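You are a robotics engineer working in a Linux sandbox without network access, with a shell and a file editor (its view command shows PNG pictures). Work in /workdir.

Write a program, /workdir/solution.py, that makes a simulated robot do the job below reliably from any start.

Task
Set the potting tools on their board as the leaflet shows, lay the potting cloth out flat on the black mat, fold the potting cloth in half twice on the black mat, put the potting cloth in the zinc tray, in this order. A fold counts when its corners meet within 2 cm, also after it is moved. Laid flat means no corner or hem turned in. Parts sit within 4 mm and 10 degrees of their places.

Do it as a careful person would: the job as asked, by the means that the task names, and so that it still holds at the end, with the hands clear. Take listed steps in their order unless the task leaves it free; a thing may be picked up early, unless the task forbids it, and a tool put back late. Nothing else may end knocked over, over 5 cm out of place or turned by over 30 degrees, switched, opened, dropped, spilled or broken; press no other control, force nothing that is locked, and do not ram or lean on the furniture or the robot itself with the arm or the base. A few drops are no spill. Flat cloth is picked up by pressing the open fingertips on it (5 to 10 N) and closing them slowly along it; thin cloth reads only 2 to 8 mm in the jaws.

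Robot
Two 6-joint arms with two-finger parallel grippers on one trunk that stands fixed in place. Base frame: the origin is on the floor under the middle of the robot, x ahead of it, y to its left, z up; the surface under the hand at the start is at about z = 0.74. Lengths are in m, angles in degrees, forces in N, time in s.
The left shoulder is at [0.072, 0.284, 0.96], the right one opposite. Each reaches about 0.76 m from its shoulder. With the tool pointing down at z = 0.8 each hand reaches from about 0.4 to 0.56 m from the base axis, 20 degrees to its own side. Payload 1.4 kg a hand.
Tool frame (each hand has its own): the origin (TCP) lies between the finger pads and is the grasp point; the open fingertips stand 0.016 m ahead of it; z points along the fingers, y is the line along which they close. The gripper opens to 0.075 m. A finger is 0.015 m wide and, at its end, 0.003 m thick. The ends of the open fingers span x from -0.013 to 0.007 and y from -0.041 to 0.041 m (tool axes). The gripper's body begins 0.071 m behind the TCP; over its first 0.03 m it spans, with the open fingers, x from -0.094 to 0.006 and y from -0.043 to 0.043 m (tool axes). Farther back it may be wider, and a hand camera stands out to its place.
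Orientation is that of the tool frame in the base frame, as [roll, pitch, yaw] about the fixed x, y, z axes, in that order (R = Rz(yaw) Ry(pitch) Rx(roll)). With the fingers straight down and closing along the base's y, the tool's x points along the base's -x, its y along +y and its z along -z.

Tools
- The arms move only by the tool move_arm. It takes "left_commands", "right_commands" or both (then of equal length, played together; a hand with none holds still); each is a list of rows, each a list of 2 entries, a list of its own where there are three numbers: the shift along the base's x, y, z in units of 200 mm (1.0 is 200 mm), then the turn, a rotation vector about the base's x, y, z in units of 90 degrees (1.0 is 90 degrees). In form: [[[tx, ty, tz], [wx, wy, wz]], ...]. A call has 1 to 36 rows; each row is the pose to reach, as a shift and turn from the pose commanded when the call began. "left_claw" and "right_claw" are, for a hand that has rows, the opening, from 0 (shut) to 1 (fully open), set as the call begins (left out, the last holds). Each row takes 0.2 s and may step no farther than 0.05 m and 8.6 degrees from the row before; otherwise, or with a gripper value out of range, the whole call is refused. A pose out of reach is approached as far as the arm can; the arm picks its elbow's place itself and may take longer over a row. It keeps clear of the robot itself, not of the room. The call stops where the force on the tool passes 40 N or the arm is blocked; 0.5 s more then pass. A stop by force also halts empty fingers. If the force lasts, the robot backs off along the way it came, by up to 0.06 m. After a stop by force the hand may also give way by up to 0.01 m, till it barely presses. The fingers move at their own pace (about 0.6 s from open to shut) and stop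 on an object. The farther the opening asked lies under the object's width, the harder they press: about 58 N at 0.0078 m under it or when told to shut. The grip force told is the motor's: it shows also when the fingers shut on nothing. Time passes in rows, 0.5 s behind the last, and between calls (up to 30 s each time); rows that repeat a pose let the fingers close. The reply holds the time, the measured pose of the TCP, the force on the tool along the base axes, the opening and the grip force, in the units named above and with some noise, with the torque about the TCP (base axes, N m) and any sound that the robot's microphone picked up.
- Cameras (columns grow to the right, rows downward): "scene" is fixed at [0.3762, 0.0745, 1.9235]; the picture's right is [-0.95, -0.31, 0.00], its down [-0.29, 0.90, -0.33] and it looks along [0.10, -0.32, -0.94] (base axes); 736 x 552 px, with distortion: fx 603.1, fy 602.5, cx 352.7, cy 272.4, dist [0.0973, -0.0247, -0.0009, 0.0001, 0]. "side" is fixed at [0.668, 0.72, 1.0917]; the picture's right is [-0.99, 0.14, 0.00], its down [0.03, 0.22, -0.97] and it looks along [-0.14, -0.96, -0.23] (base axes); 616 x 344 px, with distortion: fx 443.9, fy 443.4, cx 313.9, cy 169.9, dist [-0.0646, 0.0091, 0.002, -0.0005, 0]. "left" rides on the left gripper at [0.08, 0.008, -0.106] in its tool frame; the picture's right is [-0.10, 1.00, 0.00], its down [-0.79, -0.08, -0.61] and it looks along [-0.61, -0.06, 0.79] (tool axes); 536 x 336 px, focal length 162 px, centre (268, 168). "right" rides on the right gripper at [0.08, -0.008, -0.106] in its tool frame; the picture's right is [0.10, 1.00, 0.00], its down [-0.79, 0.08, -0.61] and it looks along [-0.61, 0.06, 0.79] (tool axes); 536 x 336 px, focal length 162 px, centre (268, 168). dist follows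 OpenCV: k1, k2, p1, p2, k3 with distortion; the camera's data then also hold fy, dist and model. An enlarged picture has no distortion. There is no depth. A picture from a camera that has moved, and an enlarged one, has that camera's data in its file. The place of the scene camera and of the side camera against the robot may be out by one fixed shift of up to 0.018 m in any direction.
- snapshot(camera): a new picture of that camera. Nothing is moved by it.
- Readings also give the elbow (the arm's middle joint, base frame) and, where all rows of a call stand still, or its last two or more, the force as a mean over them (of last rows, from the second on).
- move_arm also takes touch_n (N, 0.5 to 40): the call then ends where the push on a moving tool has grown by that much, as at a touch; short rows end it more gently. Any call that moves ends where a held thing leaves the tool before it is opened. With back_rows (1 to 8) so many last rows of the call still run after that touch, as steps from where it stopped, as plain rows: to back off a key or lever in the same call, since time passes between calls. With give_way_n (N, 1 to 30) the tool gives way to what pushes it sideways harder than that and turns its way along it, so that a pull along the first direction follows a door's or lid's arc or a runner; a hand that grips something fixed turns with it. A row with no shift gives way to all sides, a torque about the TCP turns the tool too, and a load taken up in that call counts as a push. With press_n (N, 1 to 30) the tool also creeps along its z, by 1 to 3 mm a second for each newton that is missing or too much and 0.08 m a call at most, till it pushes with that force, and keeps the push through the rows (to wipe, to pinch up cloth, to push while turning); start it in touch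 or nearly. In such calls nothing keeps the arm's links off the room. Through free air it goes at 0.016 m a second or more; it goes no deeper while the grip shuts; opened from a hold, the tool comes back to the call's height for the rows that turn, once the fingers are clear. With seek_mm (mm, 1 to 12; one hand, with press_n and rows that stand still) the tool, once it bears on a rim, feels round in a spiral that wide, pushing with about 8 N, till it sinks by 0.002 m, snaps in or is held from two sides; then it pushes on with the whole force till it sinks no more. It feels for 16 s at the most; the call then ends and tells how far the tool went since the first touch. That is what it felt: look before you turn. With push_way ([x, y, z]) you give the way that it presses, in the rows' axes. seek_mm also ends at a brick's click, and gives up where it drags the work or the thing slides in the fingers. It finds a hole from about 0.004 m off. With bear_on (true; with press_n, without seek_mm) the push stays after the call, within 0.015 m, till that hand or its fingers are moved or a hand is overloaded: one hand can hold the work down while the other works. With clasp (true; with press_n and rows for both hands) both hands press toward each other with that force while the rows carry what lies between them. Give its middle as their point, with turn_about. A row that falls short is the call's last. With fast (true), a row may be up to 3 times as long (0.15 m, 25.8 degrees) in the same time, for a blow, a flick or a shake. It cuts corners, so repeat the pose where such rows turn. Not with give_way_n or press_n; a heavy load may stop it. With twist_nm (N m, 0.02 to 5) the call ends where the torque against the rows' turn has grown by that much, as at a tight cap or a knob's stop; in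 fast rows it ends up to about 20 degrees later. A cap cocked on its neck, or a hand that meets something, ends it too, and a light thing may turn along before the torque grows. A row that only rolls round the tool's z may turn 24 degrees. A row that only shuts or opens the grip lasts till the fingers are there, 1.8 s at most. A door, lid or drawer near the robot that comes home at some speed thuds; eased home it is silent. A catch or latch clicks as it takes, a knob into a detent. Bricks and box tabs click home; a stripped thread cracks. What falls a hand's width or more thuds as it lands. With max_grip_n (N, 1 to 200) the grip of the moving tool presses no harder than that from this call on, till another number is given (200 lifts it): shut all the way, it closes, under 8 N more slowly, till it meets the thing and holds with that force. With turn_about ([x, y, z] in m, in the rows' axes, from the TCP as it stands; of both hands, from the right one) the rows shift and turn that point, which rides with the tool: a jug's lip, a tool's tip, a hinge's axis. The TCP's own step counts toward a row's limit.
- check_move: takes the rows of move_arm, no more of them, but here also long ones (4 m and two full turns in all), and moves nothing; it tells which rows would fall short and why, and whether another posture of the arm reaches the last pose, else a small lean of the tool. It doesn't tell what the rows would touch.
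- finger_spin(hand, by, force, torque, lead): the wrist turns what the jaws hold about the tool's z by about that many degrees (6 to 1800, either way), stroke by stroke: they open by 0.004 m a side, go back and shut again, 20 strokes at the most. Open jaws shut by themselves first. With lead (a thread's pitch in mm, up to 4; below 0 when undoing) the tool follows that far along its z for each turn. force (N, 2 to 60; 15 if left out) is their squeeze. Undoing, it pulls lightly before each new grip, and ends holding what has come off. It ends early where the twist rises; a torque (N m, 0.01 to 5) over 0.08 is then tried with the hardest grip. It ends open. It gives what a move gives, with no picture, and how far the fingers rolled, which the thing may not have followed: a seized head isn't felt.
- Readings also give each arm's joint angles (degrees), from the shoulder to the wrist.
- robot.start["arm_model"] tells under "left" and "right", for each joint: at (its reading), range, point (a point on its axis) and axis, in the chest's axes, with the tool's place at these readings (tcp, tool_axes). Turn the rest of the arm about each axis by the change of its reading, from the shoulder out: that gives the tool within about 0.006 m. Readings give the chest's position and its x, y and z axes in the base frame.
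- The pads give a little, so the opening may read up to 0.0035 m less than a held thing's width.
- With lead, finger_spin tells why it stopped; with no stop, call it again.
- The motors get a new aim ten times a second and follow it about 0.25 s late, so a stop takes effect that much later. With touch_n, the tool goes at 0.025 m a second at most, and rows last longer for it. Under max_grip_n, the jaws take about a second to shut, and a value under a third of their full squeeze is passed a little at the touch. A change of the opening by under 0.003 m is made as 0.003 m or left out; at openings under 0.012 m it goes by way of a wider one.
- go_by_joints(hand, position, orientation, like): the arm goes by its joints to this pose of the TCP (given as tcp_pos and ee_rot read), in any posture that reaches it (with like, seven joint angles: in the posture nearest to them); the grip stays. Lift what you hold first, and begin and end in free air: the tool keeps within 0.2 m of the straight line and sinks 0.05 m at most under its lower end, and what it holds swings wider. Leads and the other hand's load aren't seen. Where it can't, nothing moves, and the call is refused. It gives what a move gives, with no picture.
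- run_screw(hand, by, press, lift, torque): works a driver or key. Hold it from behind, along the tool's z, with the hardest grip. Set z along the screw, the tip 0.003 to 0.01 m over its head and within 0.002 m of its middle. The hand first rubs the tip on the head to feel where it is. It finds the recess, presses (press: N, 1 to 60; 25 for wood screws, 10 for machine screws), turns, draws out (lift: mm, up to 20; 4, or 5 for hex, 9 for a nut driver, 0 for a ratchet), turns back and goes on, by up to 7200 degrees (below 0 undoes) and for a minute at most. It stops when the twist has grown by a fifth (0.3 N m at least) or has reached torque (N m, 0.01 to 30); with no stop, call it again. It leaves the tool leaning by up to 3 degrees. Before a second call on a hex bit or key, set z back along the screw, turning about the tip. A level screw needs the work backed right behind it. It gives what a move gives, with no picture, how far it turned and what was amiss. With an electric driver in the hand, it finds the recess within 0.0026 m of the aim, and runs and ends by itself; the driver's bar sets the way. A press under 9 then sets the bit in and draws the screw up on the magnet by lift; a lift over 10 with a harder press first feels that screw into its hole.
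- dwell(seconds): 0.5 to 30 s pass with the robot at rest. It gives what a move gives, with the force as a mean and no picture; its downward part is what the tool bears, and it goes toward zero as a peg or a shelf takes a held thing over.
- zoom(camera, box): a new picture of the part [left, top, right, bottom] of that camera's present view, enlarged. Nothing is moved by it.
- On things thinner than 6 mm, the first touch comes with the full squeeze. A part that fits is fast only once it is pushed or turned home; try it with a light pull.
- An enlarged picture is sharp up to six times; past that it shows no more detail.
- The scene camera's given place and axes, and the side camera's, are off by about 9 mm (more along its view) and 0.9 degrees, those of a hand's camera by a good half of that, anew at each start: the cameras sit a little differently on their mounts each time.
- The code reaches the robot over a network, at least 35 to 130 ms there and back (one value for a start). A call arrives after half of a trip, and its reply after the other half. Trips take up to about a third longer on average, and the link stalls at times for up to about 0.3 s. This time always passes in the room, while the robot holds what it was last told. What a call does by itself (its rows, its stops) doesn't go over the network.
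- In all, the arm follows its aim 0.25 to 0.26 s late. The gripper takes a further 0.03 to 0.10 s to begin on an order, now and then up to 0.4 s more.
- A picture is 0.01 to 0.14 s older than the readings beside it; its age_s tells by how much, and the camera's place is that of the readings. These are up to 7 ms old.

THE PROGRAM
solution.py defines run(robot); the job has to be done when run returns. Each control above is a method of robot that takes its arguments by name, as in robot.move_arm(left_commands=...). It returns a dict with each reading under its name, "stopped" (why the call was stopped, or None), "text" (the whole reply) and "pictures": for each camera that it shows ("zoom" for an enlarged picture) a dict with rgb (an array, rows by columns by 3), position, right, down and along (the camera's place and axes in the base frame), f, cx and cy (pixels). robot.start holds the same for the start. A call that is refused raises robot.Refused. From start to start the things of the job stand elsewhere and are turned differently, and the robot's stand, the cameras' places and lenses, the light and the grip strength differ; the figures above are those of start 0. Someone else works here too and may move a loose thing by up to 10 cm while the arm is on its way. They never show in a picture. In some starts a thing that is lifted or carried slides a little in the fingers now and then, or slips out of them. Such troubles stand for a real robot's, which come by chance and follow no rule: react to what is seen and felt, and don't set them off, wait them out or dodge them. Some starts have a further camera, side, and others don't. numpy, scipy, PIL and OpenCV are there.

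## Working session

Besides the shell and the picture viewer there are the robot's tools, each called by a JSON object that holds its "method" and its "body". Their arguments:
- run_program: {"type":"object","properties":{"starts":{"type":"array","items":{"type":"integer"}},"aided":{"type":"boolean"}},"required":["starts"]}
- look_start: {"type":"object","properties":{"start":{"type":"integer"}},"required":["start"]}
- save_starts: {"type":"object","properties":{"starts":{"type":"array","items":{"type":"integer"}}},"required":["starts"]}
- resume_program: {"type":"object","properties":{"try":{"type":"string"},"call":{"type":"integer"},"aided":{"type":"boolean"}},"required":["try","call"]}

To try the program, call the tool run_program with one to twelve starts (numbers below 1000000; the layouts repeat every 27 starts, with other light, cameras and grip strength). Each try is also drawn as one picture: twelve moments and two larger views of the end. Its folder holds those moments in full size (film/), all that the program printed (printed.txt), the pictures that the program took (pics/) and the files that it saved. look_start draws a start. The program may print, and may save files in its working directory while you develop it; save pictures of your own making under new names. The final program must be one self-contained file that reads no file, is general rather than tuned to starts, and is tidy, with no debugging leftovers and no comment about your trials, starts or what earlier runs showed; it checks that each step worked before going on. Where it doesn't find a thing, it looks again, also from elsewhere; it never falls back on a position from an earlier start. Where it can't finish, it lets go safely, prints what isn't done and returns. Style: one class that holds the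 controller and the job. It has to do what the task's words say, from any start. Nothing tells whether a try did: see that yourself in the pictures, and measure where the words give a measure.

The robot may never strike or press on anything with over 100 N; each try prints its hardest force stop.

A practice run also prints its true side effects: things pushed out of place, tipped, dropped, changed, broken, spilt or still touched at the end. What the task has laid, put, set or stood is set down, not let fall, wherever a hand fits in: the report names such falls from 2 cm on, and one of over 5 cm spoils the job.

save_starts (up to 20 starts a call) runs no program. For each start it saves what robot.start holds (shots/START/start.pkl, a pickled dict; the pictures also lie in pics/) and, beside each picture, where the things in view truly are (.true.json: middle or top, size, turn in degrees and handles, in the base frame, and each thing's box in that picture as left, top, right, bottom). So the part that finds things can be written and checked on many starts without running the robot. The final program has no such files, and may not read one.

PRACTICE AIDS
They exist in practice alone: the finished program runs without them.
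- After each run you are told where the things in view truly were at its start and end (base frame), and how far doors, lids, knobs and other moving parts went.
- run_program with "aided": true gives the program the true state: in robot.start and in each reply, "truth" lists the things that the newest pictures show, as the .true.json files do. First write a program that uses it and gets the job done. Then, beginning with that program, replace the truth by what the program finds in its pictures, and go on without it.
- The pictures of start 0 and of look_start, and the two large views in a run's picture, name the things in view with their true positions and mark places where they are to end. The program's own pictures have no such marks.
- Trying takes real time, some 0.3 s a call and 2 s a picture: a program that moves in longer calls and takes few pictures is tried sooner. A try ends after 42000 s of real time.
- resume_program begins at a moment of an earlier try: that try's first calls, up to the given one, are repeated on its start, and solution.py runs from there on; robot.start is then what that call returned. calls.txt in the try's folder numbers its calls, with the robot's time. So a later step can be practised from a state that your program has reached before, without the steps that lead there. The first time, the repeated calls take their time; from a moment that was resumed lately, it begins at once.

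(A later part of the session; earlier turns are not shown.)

```bash
cd /workdir; cat exp/devhead.py exp/plib.py exp/p3.py exp/p1.py
```

```text
import pickle, time, glob, os
from PIL import Image
np.set_printoptions(precision=3, suppress=True, linewidth=200)
LOG = open('dev.txt', 'w')
def log(*a):
    print(*a, file=LOG); LOG.flush()
def slim(cam):
    return {k: v for k, v in vars(cam).items() if k not in ('image', 'tones', 'maps')}
def things(r):
    return {t['name']: t for t in r['truth']}
class Counted:
    def __init__(s, robot):
        s._cap = [3200]; s._r = robot; s.start = robot.start; s.Refused = robot.Refused; s.n = 0; s.real = {}; s.truth = {t['name']: t for t in robot.start.get('truth', [])}
    def __getattr__(s, k):
        f = getattr(s._r, k)
        def g(**a):
            s.n += 1
            t0 = time.time(); r = f(**a); key = k + ('P' if 'press_n' in a else ''); s.real[key] = s.real.get(key, 0) + time.time() - t0
            if r.get('clock',0)>getattr(s,'_cap',[1e9])[0]: s._cap[0]+=60;raise TimeoutError
            if r.get('truth'): s.truth.update({t['name']: t for t in r['truth']})
            if r.get('stopped'): log('   [stop]', s.n, r['stopped'][:70])
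            if 'short' in r.get('text',''): i=r['text'].index('short');log('   [short]',s.n,r['text'][max(0,i-80):i+120].replace('\n',' '))
            return r
        return g
def ck_key(r): return 'ck_%.1f_%.3f_%.3f' % (r['clock'], r['left_tcp_pos'][0], r['right_tcp_pos'][1])
def checkpoint(j, name=''):
    j.reading = j.robot.dwell(seconds=0.5)
    d = {k: v for k, v in vars(j).items() if k not in ('robot', 'reading', 'sightings')}
    d['_n'] = j.robot.n; d['_pos'] = (j.reading['clock'], j.reading['left_tcp_pos'], j.reading['right_tcp_pos'])
    pickle.dump(d, open('ck_%d.pkl' % j.robot.n, 'wb')); log('CHECKPOINT', name, 'call', j.robot.n, 'clock', j.reading['clock'])
def restore(robot):
    r = robot.start; best = None
    for f in sorted(glob.glob('/workdir/runs/*/ck_*.pkl'))[::-1][:400]:
        d = pickle.load(open(f, 'rb')); c, l, rr = d['_pos']
        e = abs(c - r['clock']) * .01 + norm(np.subtract(l, r['left_tcp_pos'])) + norm(np.subtract(rr, r['right_tcp_pos']))
        if best is None or e < best[0]: best = (e, d, f)
        if e < 3e-4: break
    log('restored', best[2], best[0])
    j = PottingJob.__new__(PottingJob); vars(j).update(best[1]); j.robot = Counted(robot); j.robot.n = j._n; j.reading = r
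    j.aim_lost=dict.fromkeys(HANDS,True);vars(j).setdefault('rolls',{});vars(j).setdefault('handled',set())
    if j.band['left'].ndim==1: j.band={h:np.tile(FRICTION_BAND,(2,1)) for h in HANDS}
    return j
def ortho_view(cam, T, half, res):
    xs = np.arange(-half, half, res) + res / 2
    X, Y = np.meshgrid(xs, xs[::-1]); return sample(cam.rgb, project(cam, apply(T, np.stack([X, Y, 0 * X], -1))))
def box_round(cam, P, margin=8):
    u = project(cam, P); lo = u.min(0) - margin; hi = u.max(0) + margin; h, w = cam.rgb.shape[:2]
    return [max(0, lo[0]), max(0, lo[1]), min(w, hi[0]), min(h, hi[1])]
FRAMES = []
def frame(im, label=''):
    im = np.ascontiguousarray(im); cv2.putText(im, str(label), (4, 16), 0, .55, (255, 255, 0), 1)
    Image.fromarray(im).save('f_%03d.png' % len(FRAMES)); FRAMES.append(label)
import traceback
VIEWS=[]
def tcloth(j): return j.robot.truth.get('potting cloth') if hasattr(j.robot,'truth') else None
def keepv(j,v,tag,**more):
    k='%03d_%s'%(len(VIEWS),tag);VIEWS.append(k)
    pickle.dump(dict(origin=v.origin,tones=v.tones.astype(np.float16),unk=np.packbits(v.unk),rgb=cv2.imencode('.png',v.rgb)[1],truth=tcloth(j),mat=j.mat,tmat=getattr(j.robot,'truth',{}).get('black mat'),scene=j.scene_pose,**more),open('v_%s.pkl'%k,'wb'));return k
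def tshort(j):
    t=tcloth(j)
    if not t: return ''
    C=np.array(t['own_corners']);return 'open %.2f tshort %s z %s'%(t['lies_open'],np.round(376-np.linalg.norm(C-np.roll(C,1,0),axis=1)*1e3).astype(int).tolist(),np.round(C[:,2]*1e3-742).astype(int).tolist())
def dev_smooth(j,v,s,astray):
    log('SMOOTH',keepv(j,v,'smooth'),'share %.3f flaw %.0f astray %.0f'%(v.share,s.flaw*1e3,astray*1e3),*[np.round(x*1e3).astype(int).tolist() for x in (s.missing,s.notches,s.short,s.slack[:2])],tshort(j),'t %.0f'%j.reading['clock'])
def dev_round(j,v,g):
    log('ROUND',keepv(j,v,'round',marks=[x.point for x in (g or {}).values()]),'share %.2f'%v.share,g and {h:'%.1f'%x.hem for h,x in g.items()},tshort(j),'t %.0f n %d'%(j.reading['clock'],j.robot.n))
def dev_near(j,near,view,point): keepv(j,near,'near',point=point)
def dev_hang(j): pass
def dev_laid(j):
    j.robot.snapshot(camera='left');log('   laid',pairs(j))
def pairs(j):
    t=tcloth(j)
    if not t: return ''
    C=np.array(t['own_corners']);return {'%d%d'%(a,b):np.round((C[b]-C[a])*1e3).astype(int).tolist() for a,b in itertools.combinations(range(4),2) if norm(C[a]-C[b])<.12}
def dev_place(j,p): j.flat_truth=true_corners(j).copy();log('   fold: grip %d mid %s way %d %s'%(np.degrees(heading(p.grip.u)),p.middle,np.degrees(heading(p.way)),np.round(p.parts,1)),'tilt',[round(np.degrees(np.arcsin(abs(p.plans[h][-1][2,1])))) for h in HANDS])
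def dev_ridge(j,view,place,shifts):
    ref=keepv(j,view,'ref');C0=np.array(j.flat_truth);g=place.grip
    for h in HANDS:
        p=g.middle+SIDE[h]*g.reach*g.u;v=j.look_at_cloth(h,p,.2)
        if v: keepv(j,v,'lift',hand=h,T=j.where(h),ref=ref,point=p,way=place.way,shift=shifts[h],u=g.u)
    log('   hems moved',np.round((true_corners(j)-C0)[:,:2]@place.way*1e3))
def folded_view(j,tag,near=None):
    j.park();j.track_furniture(j.picture('scene'));v=j.look_at_cloth('scene',near);w=j.look_at_cloth('scene',v.middle,.24 if v.share>.35 else .16)
    log('FOLD',keepv(j,w,tag),'share %.3f'%w.share,pairs(j),'top',(tcloth(j) or {}).get('top_z'),'t %.0f n %d'%(j.reading['clock'],j.robot.n));return w
def offset(j): return j.mat[:2,3]-np.array(j.robot.truth['black mat']['top'][:2]) if 'black mat' in j.robot.truth else np.zeros(2)
def tpose(j,n):
    t=j.robot.truth.get(n);return t and (np.round(np.array(t['centre'][:2])*1e3).tolist(),t['yaw'])
def guarded(f,*a):
    try: return f(*a)
    except Exception: log('CRASH',traceback.format_exc()[-900:])
def dev_strip(j,v,s,flaw,here,best): log('STRIP',keepv(j,v,'strip'),'share %.3f flaw %.0f'%(v.share,flaw*1e3),*[np.round(x*1e3).astype(int).tolist() for x in (s.sides,s.ragged,s.skew)],'facing %d here %.1f/%.1f best %.1f/%.1f swing %d by %s'%(np.degrees(heading(s.facing)),here.cost,here.grip,best.cost,best.grip,np.degrees(best.swing),best.middle-s.middle),pairs(j))
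def dev_tray(j,v,m): log('TRAYED',keepv(j,v,'tray'),'share %.3f margin %.0f'%(v.share,m*1e3),pairs(j),'t %.0f n %d'%(j.reading['clock'],j.robot.n))
def dev_packet(j,v,P,swing): log('PACKET',keepv(j,v,'packet'),'share %.3f'%v.share,np.round(P.sides*1e3).astype(int).tolist(),'swing %d'%np.degrees(swing),pairs(j))
def tray_name(j): return 'zinc tray' if 'zinc tray' in j.robot.truth else 'kit tray'
def dev_stage(j,name,arg=None):
    j.stage=(name,arg)
    if name=='items':
        log('ITEMS',[dev_seat(j,it)[5:] for it in KIT],'intr %.3f %.3f'%(j.intrusion(j.board,BOARD_HALF),j.intrusion(j.tray,TRAY_HALF)),j.strayed('board'),j.strayed('tray'))
    if name in('fold1','fold2'):
        v=folded_view(j,name);sidepic(j,name,np.r_[v.middle,MAT_Z],.13)
    checkpoint(j,name);times(j)
def dev_done(j):
    j.picture('scene');log('END',[dev_seat(j,it)[5:] for it in KIT],j.strayed('board'),j.strayed('tray'),pairs(j));times(j)
def dev_pinch(j,h,T):
    if tcloth(j): log('   corner dist',np.round(np.linalg.norm(true_corners(j)[:,:2]+offset(j)-apply(T,FINGERTIP)[:2],axis=1)*1e3).astype(int).tolist())
def dev_fetched(j,g):
    v=j.look_at_cloth()
    if v: log('   fetched',keepv(j,v,'round',marks=[x.point for x in g.values()]))
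def restore_from(robot,f):
    d=pickle.load(open(f,'rb'));j=PottingJob.__new__(PottingJob);vars(j).update(d);j.robot=Counted(robot);j.reading=robot.start;j.aim_lost=dict.fromkeys(HANDS,True);j.heap=[];return j
def landing_pics(j,label):
    ims=[]
    for h in HANDS:
        c=j.zoom_on(h,j.tip(h)+np.array([[x,y,z] for x in(-.05,.05) for y in(-.05,.05) for z in(-.03,.01)]));ims.append(cv2.resize(c.rgb,(round(220*c.rgb.shape[1]/c.rgb.shape[0]),220),interpolation=cv2.INTER_AREA))
    m=(j.tip('left')+j.tip('right'))/2
    for name in('scene','side'):
        if name in j.gains:
            c=camera_of(j.robot.snapshot(camera=name)['pictures'][name]) if name=='side' else j.scene
            r=j.picture(name,box_round(c,np.vstack([box_corners(j.tip(h),.04) for h in HANDS]),0)).rgb;s=min(220/r.shape[0],330/r.shape[1]);r=cv2.resize(r,None,fx=s,fy=s,interpolation=cv2.INTER_AREA)
            ims.append(np.pad(r,((0,220-r.shape[0]),(0,0),(0,0))))
    im=np.hstack(ims)[:,:1300];frame(np.pad(im,((0,0),(0,1300-im.shape[1]),(0,0))),label)
def landing_log(j,label,way):
    j.robot.snapshot(camera='left');C=true_corners(j);o=[]
    for h in HANDS:
        p=j.tip(h);d=C+np.r_[offset(j),0]-p;k=np.linalg.norm(d,axis=1).argmin();o.append('tip x %.0f z %.0f corner ahead %.0f z %.0f'%(p[:2]@way*1e3,(p[2]-MAT_Z)*1e3,d[k,:2]@way*1e3,C[k,2]*1e3-742))
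    log('   ',label,' | '.join(o))
def run(robot):
    j=PottingJob(Counted(robot));j.keep=0;j.robot._cap[0]=1000
    guarded(body,j);times(j)
def body(j):
    j.take_bearings();j.clear_board();j.clear_tray();checkpoint(j,'begin');times(j)
    closed=j.fold_once()
    if closed is None: return
    j.robot._cap[0]=j.reading['clock']+450
    creases=j.fold_again(closed)
    if creases is not None: log('STOWED',j.stow_cloth(creases))
def run(robot):
    j=PottingJob(Counted(robot));j.keep=0
    log('UNDONE',guarded(j.perform));guarded(dev_done,j)
```

```bash
cd /workdir && ls exp runs | tr '\n' ' '; echo; for r in runs/056* runs/057* runs/058*; do echo == $r; cut -c1-220 $r/dev.txt | head -60; done
```

```text
exp: base.py c0.py c1.py c2.py c3.py c4.py c5.py c6.py c7.py cal2.py calib.py clib.py d1.py d2.py d3.py devhead.py e1.py e2.py e3.py e4.py e5.py fric.py g2.py geo.py i1.py i2.py ilib.py k1.py m1.py p1.py p2.py p3.py plib.py q1.py q10.py q2.py q3.py q4.py q5.py q6.py q7.py q8.py q9.py qlib.py r1.py r2.py s1.py s2.py s3.py slib.py  runs: 003_start0 004_start0 005_start1 006_start1 006_start23 007_start1 008_start1 008_start6 008_start8 009_start28 010_start1 011_start1 012_start1 013_start1 014_start1 014_start13 014_start16 014_start26 015_start1 016_start1 017_start1 018_start1 019_start1 020_start1 021_start1 022_start1 022_start11 022_start13 022_start16 022_start17 022_start2 022_start20 022_start23 022_start26 022_start5 023_start1 024_start2 025_start2 026_start2 027_start2 028_start2 029_start2 030_start1 031_start1 031_start16 031_start9 032_start16 033_start1 033_start12 033_start14 033_start15 033_start3 033_start4 033_start7 033_start9 034_start12 034_start9 035_start1 035_start22 035_start7 035_start9 036_start0 037_start1 038_start9 039_start1 040_start1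 041_start1 042_start1 043_start1 044_start27 044_start30 044_start32 044_start37 045_start10 045_start18 045_start19 045_start21 045_start24 045_start25 045_start29 045_start31 046_start21 047_start21 048_start21 049_start21 050_start17 050_start18 050_start21 050_start24 051_start21 052_start21 053_start21 054_start21 055_start17 055_start18 055_start21 055_start24 056_start24 057_start24 058_start24 059_start17 059_start18 059_start21 059_start24 060_start17 061_start17 062_start17 063_start17 064_start17 065_start17 066_start17 067_start17 068_start17 069_start17 070_start17 071_start17 
== runs/056_start24
   lay way 170 cost 0.00 9.5 drag 0.07 len 0.32 [array([0.31 , 0.333]), array([0.251, 0.001])]
namespace(cost=0, way=array([-0.985,  0.174]), side=-1, ends={'left': array([0.31 , 0.333]), 'right': array([0.251, 0.001])})
{'left': array([ 0.92,  0.4 , -0.91]), 'right': array([ 0.99,  0.11, -0.96])}
    high tip x -263 z 39 corner ahead 13 z 26 | tip x -267 z 37 corner ahead -3 z 1
    back 0.004 tip x -270 z 9 corner ahead 15 z 1 | tip x -269 z 9 corner ahead -3 z 1
    back 0.012 tip x -274 z 8 corner ahead 15 z 1 | tip x -274 z 9 corner ahead -2 z 1
    back 0.022 tip x -281 z 7 corner ahead 15 z 2 | tip x -283 z 9 corner ahead 13 z 1
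    last tip x -268 z 8 corner ahead 15 z 1 | tip x -270 z 9 corner ahead -2 z 1
    pressed tip x -268 z 6 corner ahead 15 z 1 | tip x -270 z 7 corner ahead -2 z 1
    drawn tip x -208 z 14 corner ahead 7 z 1 | tip x -215 z 10 corner ahead -20 z 1
   board share 0.94 [-0.  -0.1]
   tray moved [ 2.5 -2.5]
SMOOTH 000_smooth share 0.873 flaw 62 astray 0 [9, 2, 2, 2] [3, 0, 1, 3] [39, -4, 62, 5] [30, 40] open 0.87 tshort [6, 64, -1, 69] z [1, 1, 1, 1] t 348
real {'snapshot': 10, 'go_by_joints': 8, 'move_arm': 71, 'zoom': 15, 'move_armP': 8} cpu 3
== runs/057_start24
   lay way 170 cost 0.00 9.2 drag 0.07 len 0.32 [array([0.287, 0.333]), array([0.228, 0.001])]
   board share 0.93 [0. 0.]
   tray moved [ 2.5 -2.5]
laid open 0.86 tshort [8, 42, -2, 99] z [7, 1, 1, 1] [[258, 333], [589, 290], [519, -81], [246, -35]]
False
pull 0 open 0.86 tshort [8, 42, -2, 99] z [7, 1, 1, 1] [[258, 333], [589, 290], [519, -81], [246, -35]]
False
pull 1 open 0.86 tshort [8, 42, -2, 99] z [7, 1, 1, 1] [[258, 333], [589, 290], [519, -81], [246, -35]]
False
pull 2 open 0.86 tshort [8, 42, -2, 99] z [7, 1, 1, 1] [[258, 333], [589, 290], [519, -81], [246, -35]]
False
pull 3 open 0.86 tshort [8, 42, -2, 99] z [7, 1, 1, 1] [[258, 333], [589, 290], [519, -81], [246, -35]]
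   board share 0.94 [-0. -0.]
SMOOTH 000_smooth share 0.864 flaw 62 astray 0 [5, 3, 3, 12] [5, 0, 4, 6] [62, -2, 42, -2] [35, 33] open 0.86 tshort [8, 42, -2, 99] z [7, 1, 1, 1] t 324
real {'snapshot': 4, 'go_by_joints': 5, 'move_arm': 30, 'zoom': 5} cpu 3
== runs/058_start24
   lay way 170 cost 0.00 9.2 drag 0.07 len 0.32 [array([0.287, 0.333]), array([0.228, 0.001])]
   board share 0.93 [-0. -0.]
laid open 0.86 tshort [10, 37, -1, 99] z [5, 1, 1, 1] [[253, 332], [589, 289], [519, -81], [246, -34]]
   stroke left [39. -7.  0.] 0 [[-1, 1, 3], [-1, 2, 2], [45, -8, 2]]
True
pull 0 open 0.93 tshort [15, 5, -2, 55] z [1, -1, -1, 1] [[266, 329], [634, 279], [563, -92], [248, -32]]
   stroke left [39. -7.  0.] 0 [[0, -2, 4], [0, -2, 3], [39, -15, 3]]
True
pull 1 open 0.96 tshort [23, 5, -1, 16] z [1, -1, -1, 2] [[308, 321], [674, 261], [599, -108], [248, -27]]
   stroke left [39. -7.  0.] 0 [[1, -1, 5], [0, -1, 3], [46, -10, 1]]
True
pull 2 open 0.99 tshort [18, 7, -1, 6] z [1, -1, -1, 1] [[346, 306], [711, 252], [644, -119], [281, -46]]
   stroke left [39. -7.  0.] 0 [[0, -3, 4], [0, -4, 2], [43, -17, 2]]
True
pull 3 open 0.98 tshort [19, 7, -1, 4] z [1, -1, -1, 1] [[391, 293], [755, 233], [681, -137], [318, -56]]
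   board share 0.93 [ 0.1 -0. ]
   tray moved [ 2.5 -2.5]
SMOOTH 000_smooth share 0.975 flaw 17 astray 0 [3, 2, 10, 2] [5, 3, 1, 4] [7, 0, 4, 17] [6, 14] open 0.98 tshort [19, 7, -1, 4] z [1, -1, -1, 1] t 387
real {'snapshot': 4, 'go_by_joints': 12, 'move_arm': 68, 'zoom': 6, 'move_armP': 23} cpu 3
```

```bash
cd /workdir && cat ch.py | head -70; ls -t exp | head -12
```

```text
import numpy as np,cv2
from PIL import Image
a=.0235;g=9.81
PAR=[(k,mu) for k in(.2,.45,.9) for mu in(.5,1.)]
K=np.array([p[0] for p in PAR])[:,None]*g*a;MU=np.array([p[1] for p in PAR])[:,None]
class Chain:
    def __init__(s,apex=2,z=.37,rest=.96):
        s.apex=apex;i=np.arange(17);X=np.stack([np.sign(apex-i)*.002*np.minimum(abs(apex-i),1),z-a*abs(i-apex)],1);s.X=np.tile(X,(len(PAR),1,1));s.V=0*s.X
        s.rest=np.zeros((len(PAR),15));s.th=None;s.th=s.angles()[0];s.rest[:,apex-1]=rest*np.sign(s.th[0,apex-1]);s.p=s.X[:,apex].copy();s.shots=[]
    def angles(s):
        E=np.diff(s.X,axis=1);h=np.arctan2(E[...,1],E[...,0]);t=np.diff(h,axis=1)
        ref=0 if s.th is None else s.th;return ref+(t-ref+np.pi)%(2*np.pi)-np.pi,E
    def step(s,dt,held):
        s.th,E=s.angles();s.rest=np.clip(s.rest,s.th-2.18,s.th+2.18);M=K*(s.th-s.rest)+30*K*np.sign(s.th)*np.maximum(abs(s.th)-3.05,0)
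        L=np.linalg.norm(E,axis=2,keepdims=True);U=E/L;N=np.stack([-U[...,1],U[...,0]],-1)
        Mp=np.pad(M,((0,0),(1,1)));f=N*((Mp[:,1:]-Mp[:,:-1])[...,None]/L)-U*(3e5*(L-a)+200*(np.diff(s.V,axis=1)*U).sum(2,keepdims=True))
        F=np.zeros_like(s.X);F[:,1:]+=f;F[:,:-1]-=f;F[...,1]-=g;s.V+=dt*(F-6*s.V)
        pen=np.maximum(-(s.X[...,1]/dt+s.V[...,1]),0);s.V[...,1]+=pen;s.V[...,0]-=np.clip(s.V[...,0],-MU*pen,MU*pen)
        if held is not None: s.V[:,held]=(s.p-s.X[:,held])/dt
        s.X+=dt*s.V
    def go(s,dx,z=None,v=.12,node=None):
        node=s.apex if node is None else node;p0=s.X[:,node].copy();p1=p0+[dx,0]
        if z is not None: p1[:,1]=z
        n=int(np.linalg.norm(p1-p0,axis=1).max()/v/1e-3)+1
        for i in range(n): s.p=p0+(p1-p0)*(i+1)/n;s.step(1e-3,node)
    def wait(s,t,held=True):
        for i in range(int(t/1e-3)): s.step(1e-3,s.apex if held else None)
    def shot(s): s.shots.append(s.X.copy())
    def res(s): return ' '.join('%3d%s%s'%((x[:,0].max()-x[:,0].min())*1e3,'F' if x[0,0]<x[:,0].max()-.003 else ' ','T' if x[-1,0]>x[:,0].min()+.003 else ' ') for x in s.X)
s1.py
slib.py
s3.py
s2.py
plib.py
r2.py
r1.py
p3.py
q10.py
q9.py
qlib.py
q8.py
```

```bash
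cd /workdir && cat > t100.py <<'E'
from ch import *
import ch,time
print(PAR)
for apex in (2,3,4):
    t=time.time()
    c=Chain(apex,z=.0235*(16-apex)+.01)
    L=.0235*(16-apex)
    c.go(.14,L-.05,v=.25);c.go(L-.15,.143,v=.25);c.go(.065,.063,v=.2);c.go(.037,.053);c.go(-.012,.028);c.wait(.4,False)
    print(apex,'laid  ',c.res())
    for k in range(4):
        c.go(-.06,node=16,v=.15);print(apex,'pull',k,c.res())
    print(time.time()-t)
E
python t100.py; python seq.py runs/059_start18 runs/059_start21 | cut -c1-200
```

```text
[(0.2, 0.5), (0.2, 1.0), (0.45, 0.5), (0.45, 1.0), (0.9, 0.5), (0.9, 1.0)]
2 laid   329   329   375   334   375   338  
2 pull 0 332   334   379   379   378   380  
2 pull 1 331   333   378   381   378   380  
2 pull 2 331   333   378   380   378   380  
2 pull 3 331   333   378   380   378   380  
0.329592227935791
3 laid   305F  308F  305F  308F  307F  308F 
3 pull 0 330F  333F  330F  332F  329F  332F 
3 pull 1 331F  333F  331F  333F  330F  332F 
3 pull 2 331F  333F  331F  333F  329F  332F 
3 pull 3 331F  333F  331F  333F  329F  333F 
0.3201472759246826
4 laid   276F  278F  277F  279F  281F  282F 
4 pull 0 307F  310F  307F  309F  306F  308F 
4 pull 1 307F  309F  307F  309F  306F  309F 
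4 pull 2 308F  310F  307F  310F  306F  309F 
4 pull 3 308F  310F  307F  310F  306F  309F 
0.3106098175048828
059_start18  [begin 82]|.17(0.0,1.0)s34|.51(1.0,1.0)s16|.60(1.0,1.0)s36|.58(1.0,1.0)s35|.76(1.0,1.0)s31|.34(1.0,0.6)s21|.28(1.0,1.0)s22|.44(1.0,1.0)s16|.48(1.0,1.0)s41|.46(1.0)|.35(1.0,1.0)s40|.51(1.0
059_start21  [begin 91]|.18(0.0,0.7)s33|.47(1.0,1.0)s18|.67(1.0,1.0)s22~57~69~83~51|.91(1.0,1.0)s35~66~38~32~85|.80(1.0,1.0)s33~82~51~87|.80(1.0,1.0)s36|.60(1.0,1.0)s34~84~81~135|.74(1.0,1.0)s39|.46(1
```

```bash
cd /workdir && cat t85.py; python t85.py 6 260 $(ls runs/059_start21/v_* | head -24); python seq.py runs/059_start* 
```

```text
exec(open('t70.py').read().split("if __name__")[0])
ims=[]
for f in sys.argv[3:]:
    V=vload(f);ims.append(show(V,int(sys.argv[2]),marks=V.d.get('marks',()),label=f.split('start')[1][:-4].replace('v_','')))
sheet(ims,int(sys.argv[1]))
059_start17  [begin 116]|.19(0.0,0.0)s18|.55(0.9,0.9)s37|.52(1.0,1.0)s19|.67(1.0,1.0)s40|.52(1.0,1.0)s36|.75(1.0,1.0)s33~81~23~20~11~4 [flat 600] [fold1 645] [strip 763] [strip 833] [strip 929] [fold2 981]
059_start18  [begin 82]|.17(0.0,1.0)s34|.51(1.0,1.0)s16|.60(1.0,1.0)s36|.58(1.0,1.0)s35|.76(1.0,1.0)s31|.34(1.0,0.6)s21|.28(1.0,1.0)s22|.44(1.0,1.0)s16|.48(1.0,1.0)s41|.46(1.0)|.35(1.0,1.0)s40|.51(1.0,1.0)s29~86~33~40~36~43~42|.95(1.0,1.0)
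059_start21  [begin 91]|.18(0.0,0.7)s33|.47(1.0,1.0)s18|.67(1.0,1.0)s22~57~69~83~51|.91(1.0,1.0)s35~66~38~32~85|.80(1.0,1.0)s33~82~51~87|.80(1.0,1.0)s36|.60(1.0,1.0)s34~84~81~135|.74(1.0,1.0)s39|.46(1.0)|.35(1.0,1.0)s36|.51(1.0,0.5)
059_start24  [begin 108]|.15(0.5,0.0)s17|.32(1.0,0.6)s15|.42(1.0,1.0)s20|.63(1.0,1.0)s29~47~31~19~15~8~11~5~6 [flat 558] [fold1 606] [strip 663] [fold2 719]
```

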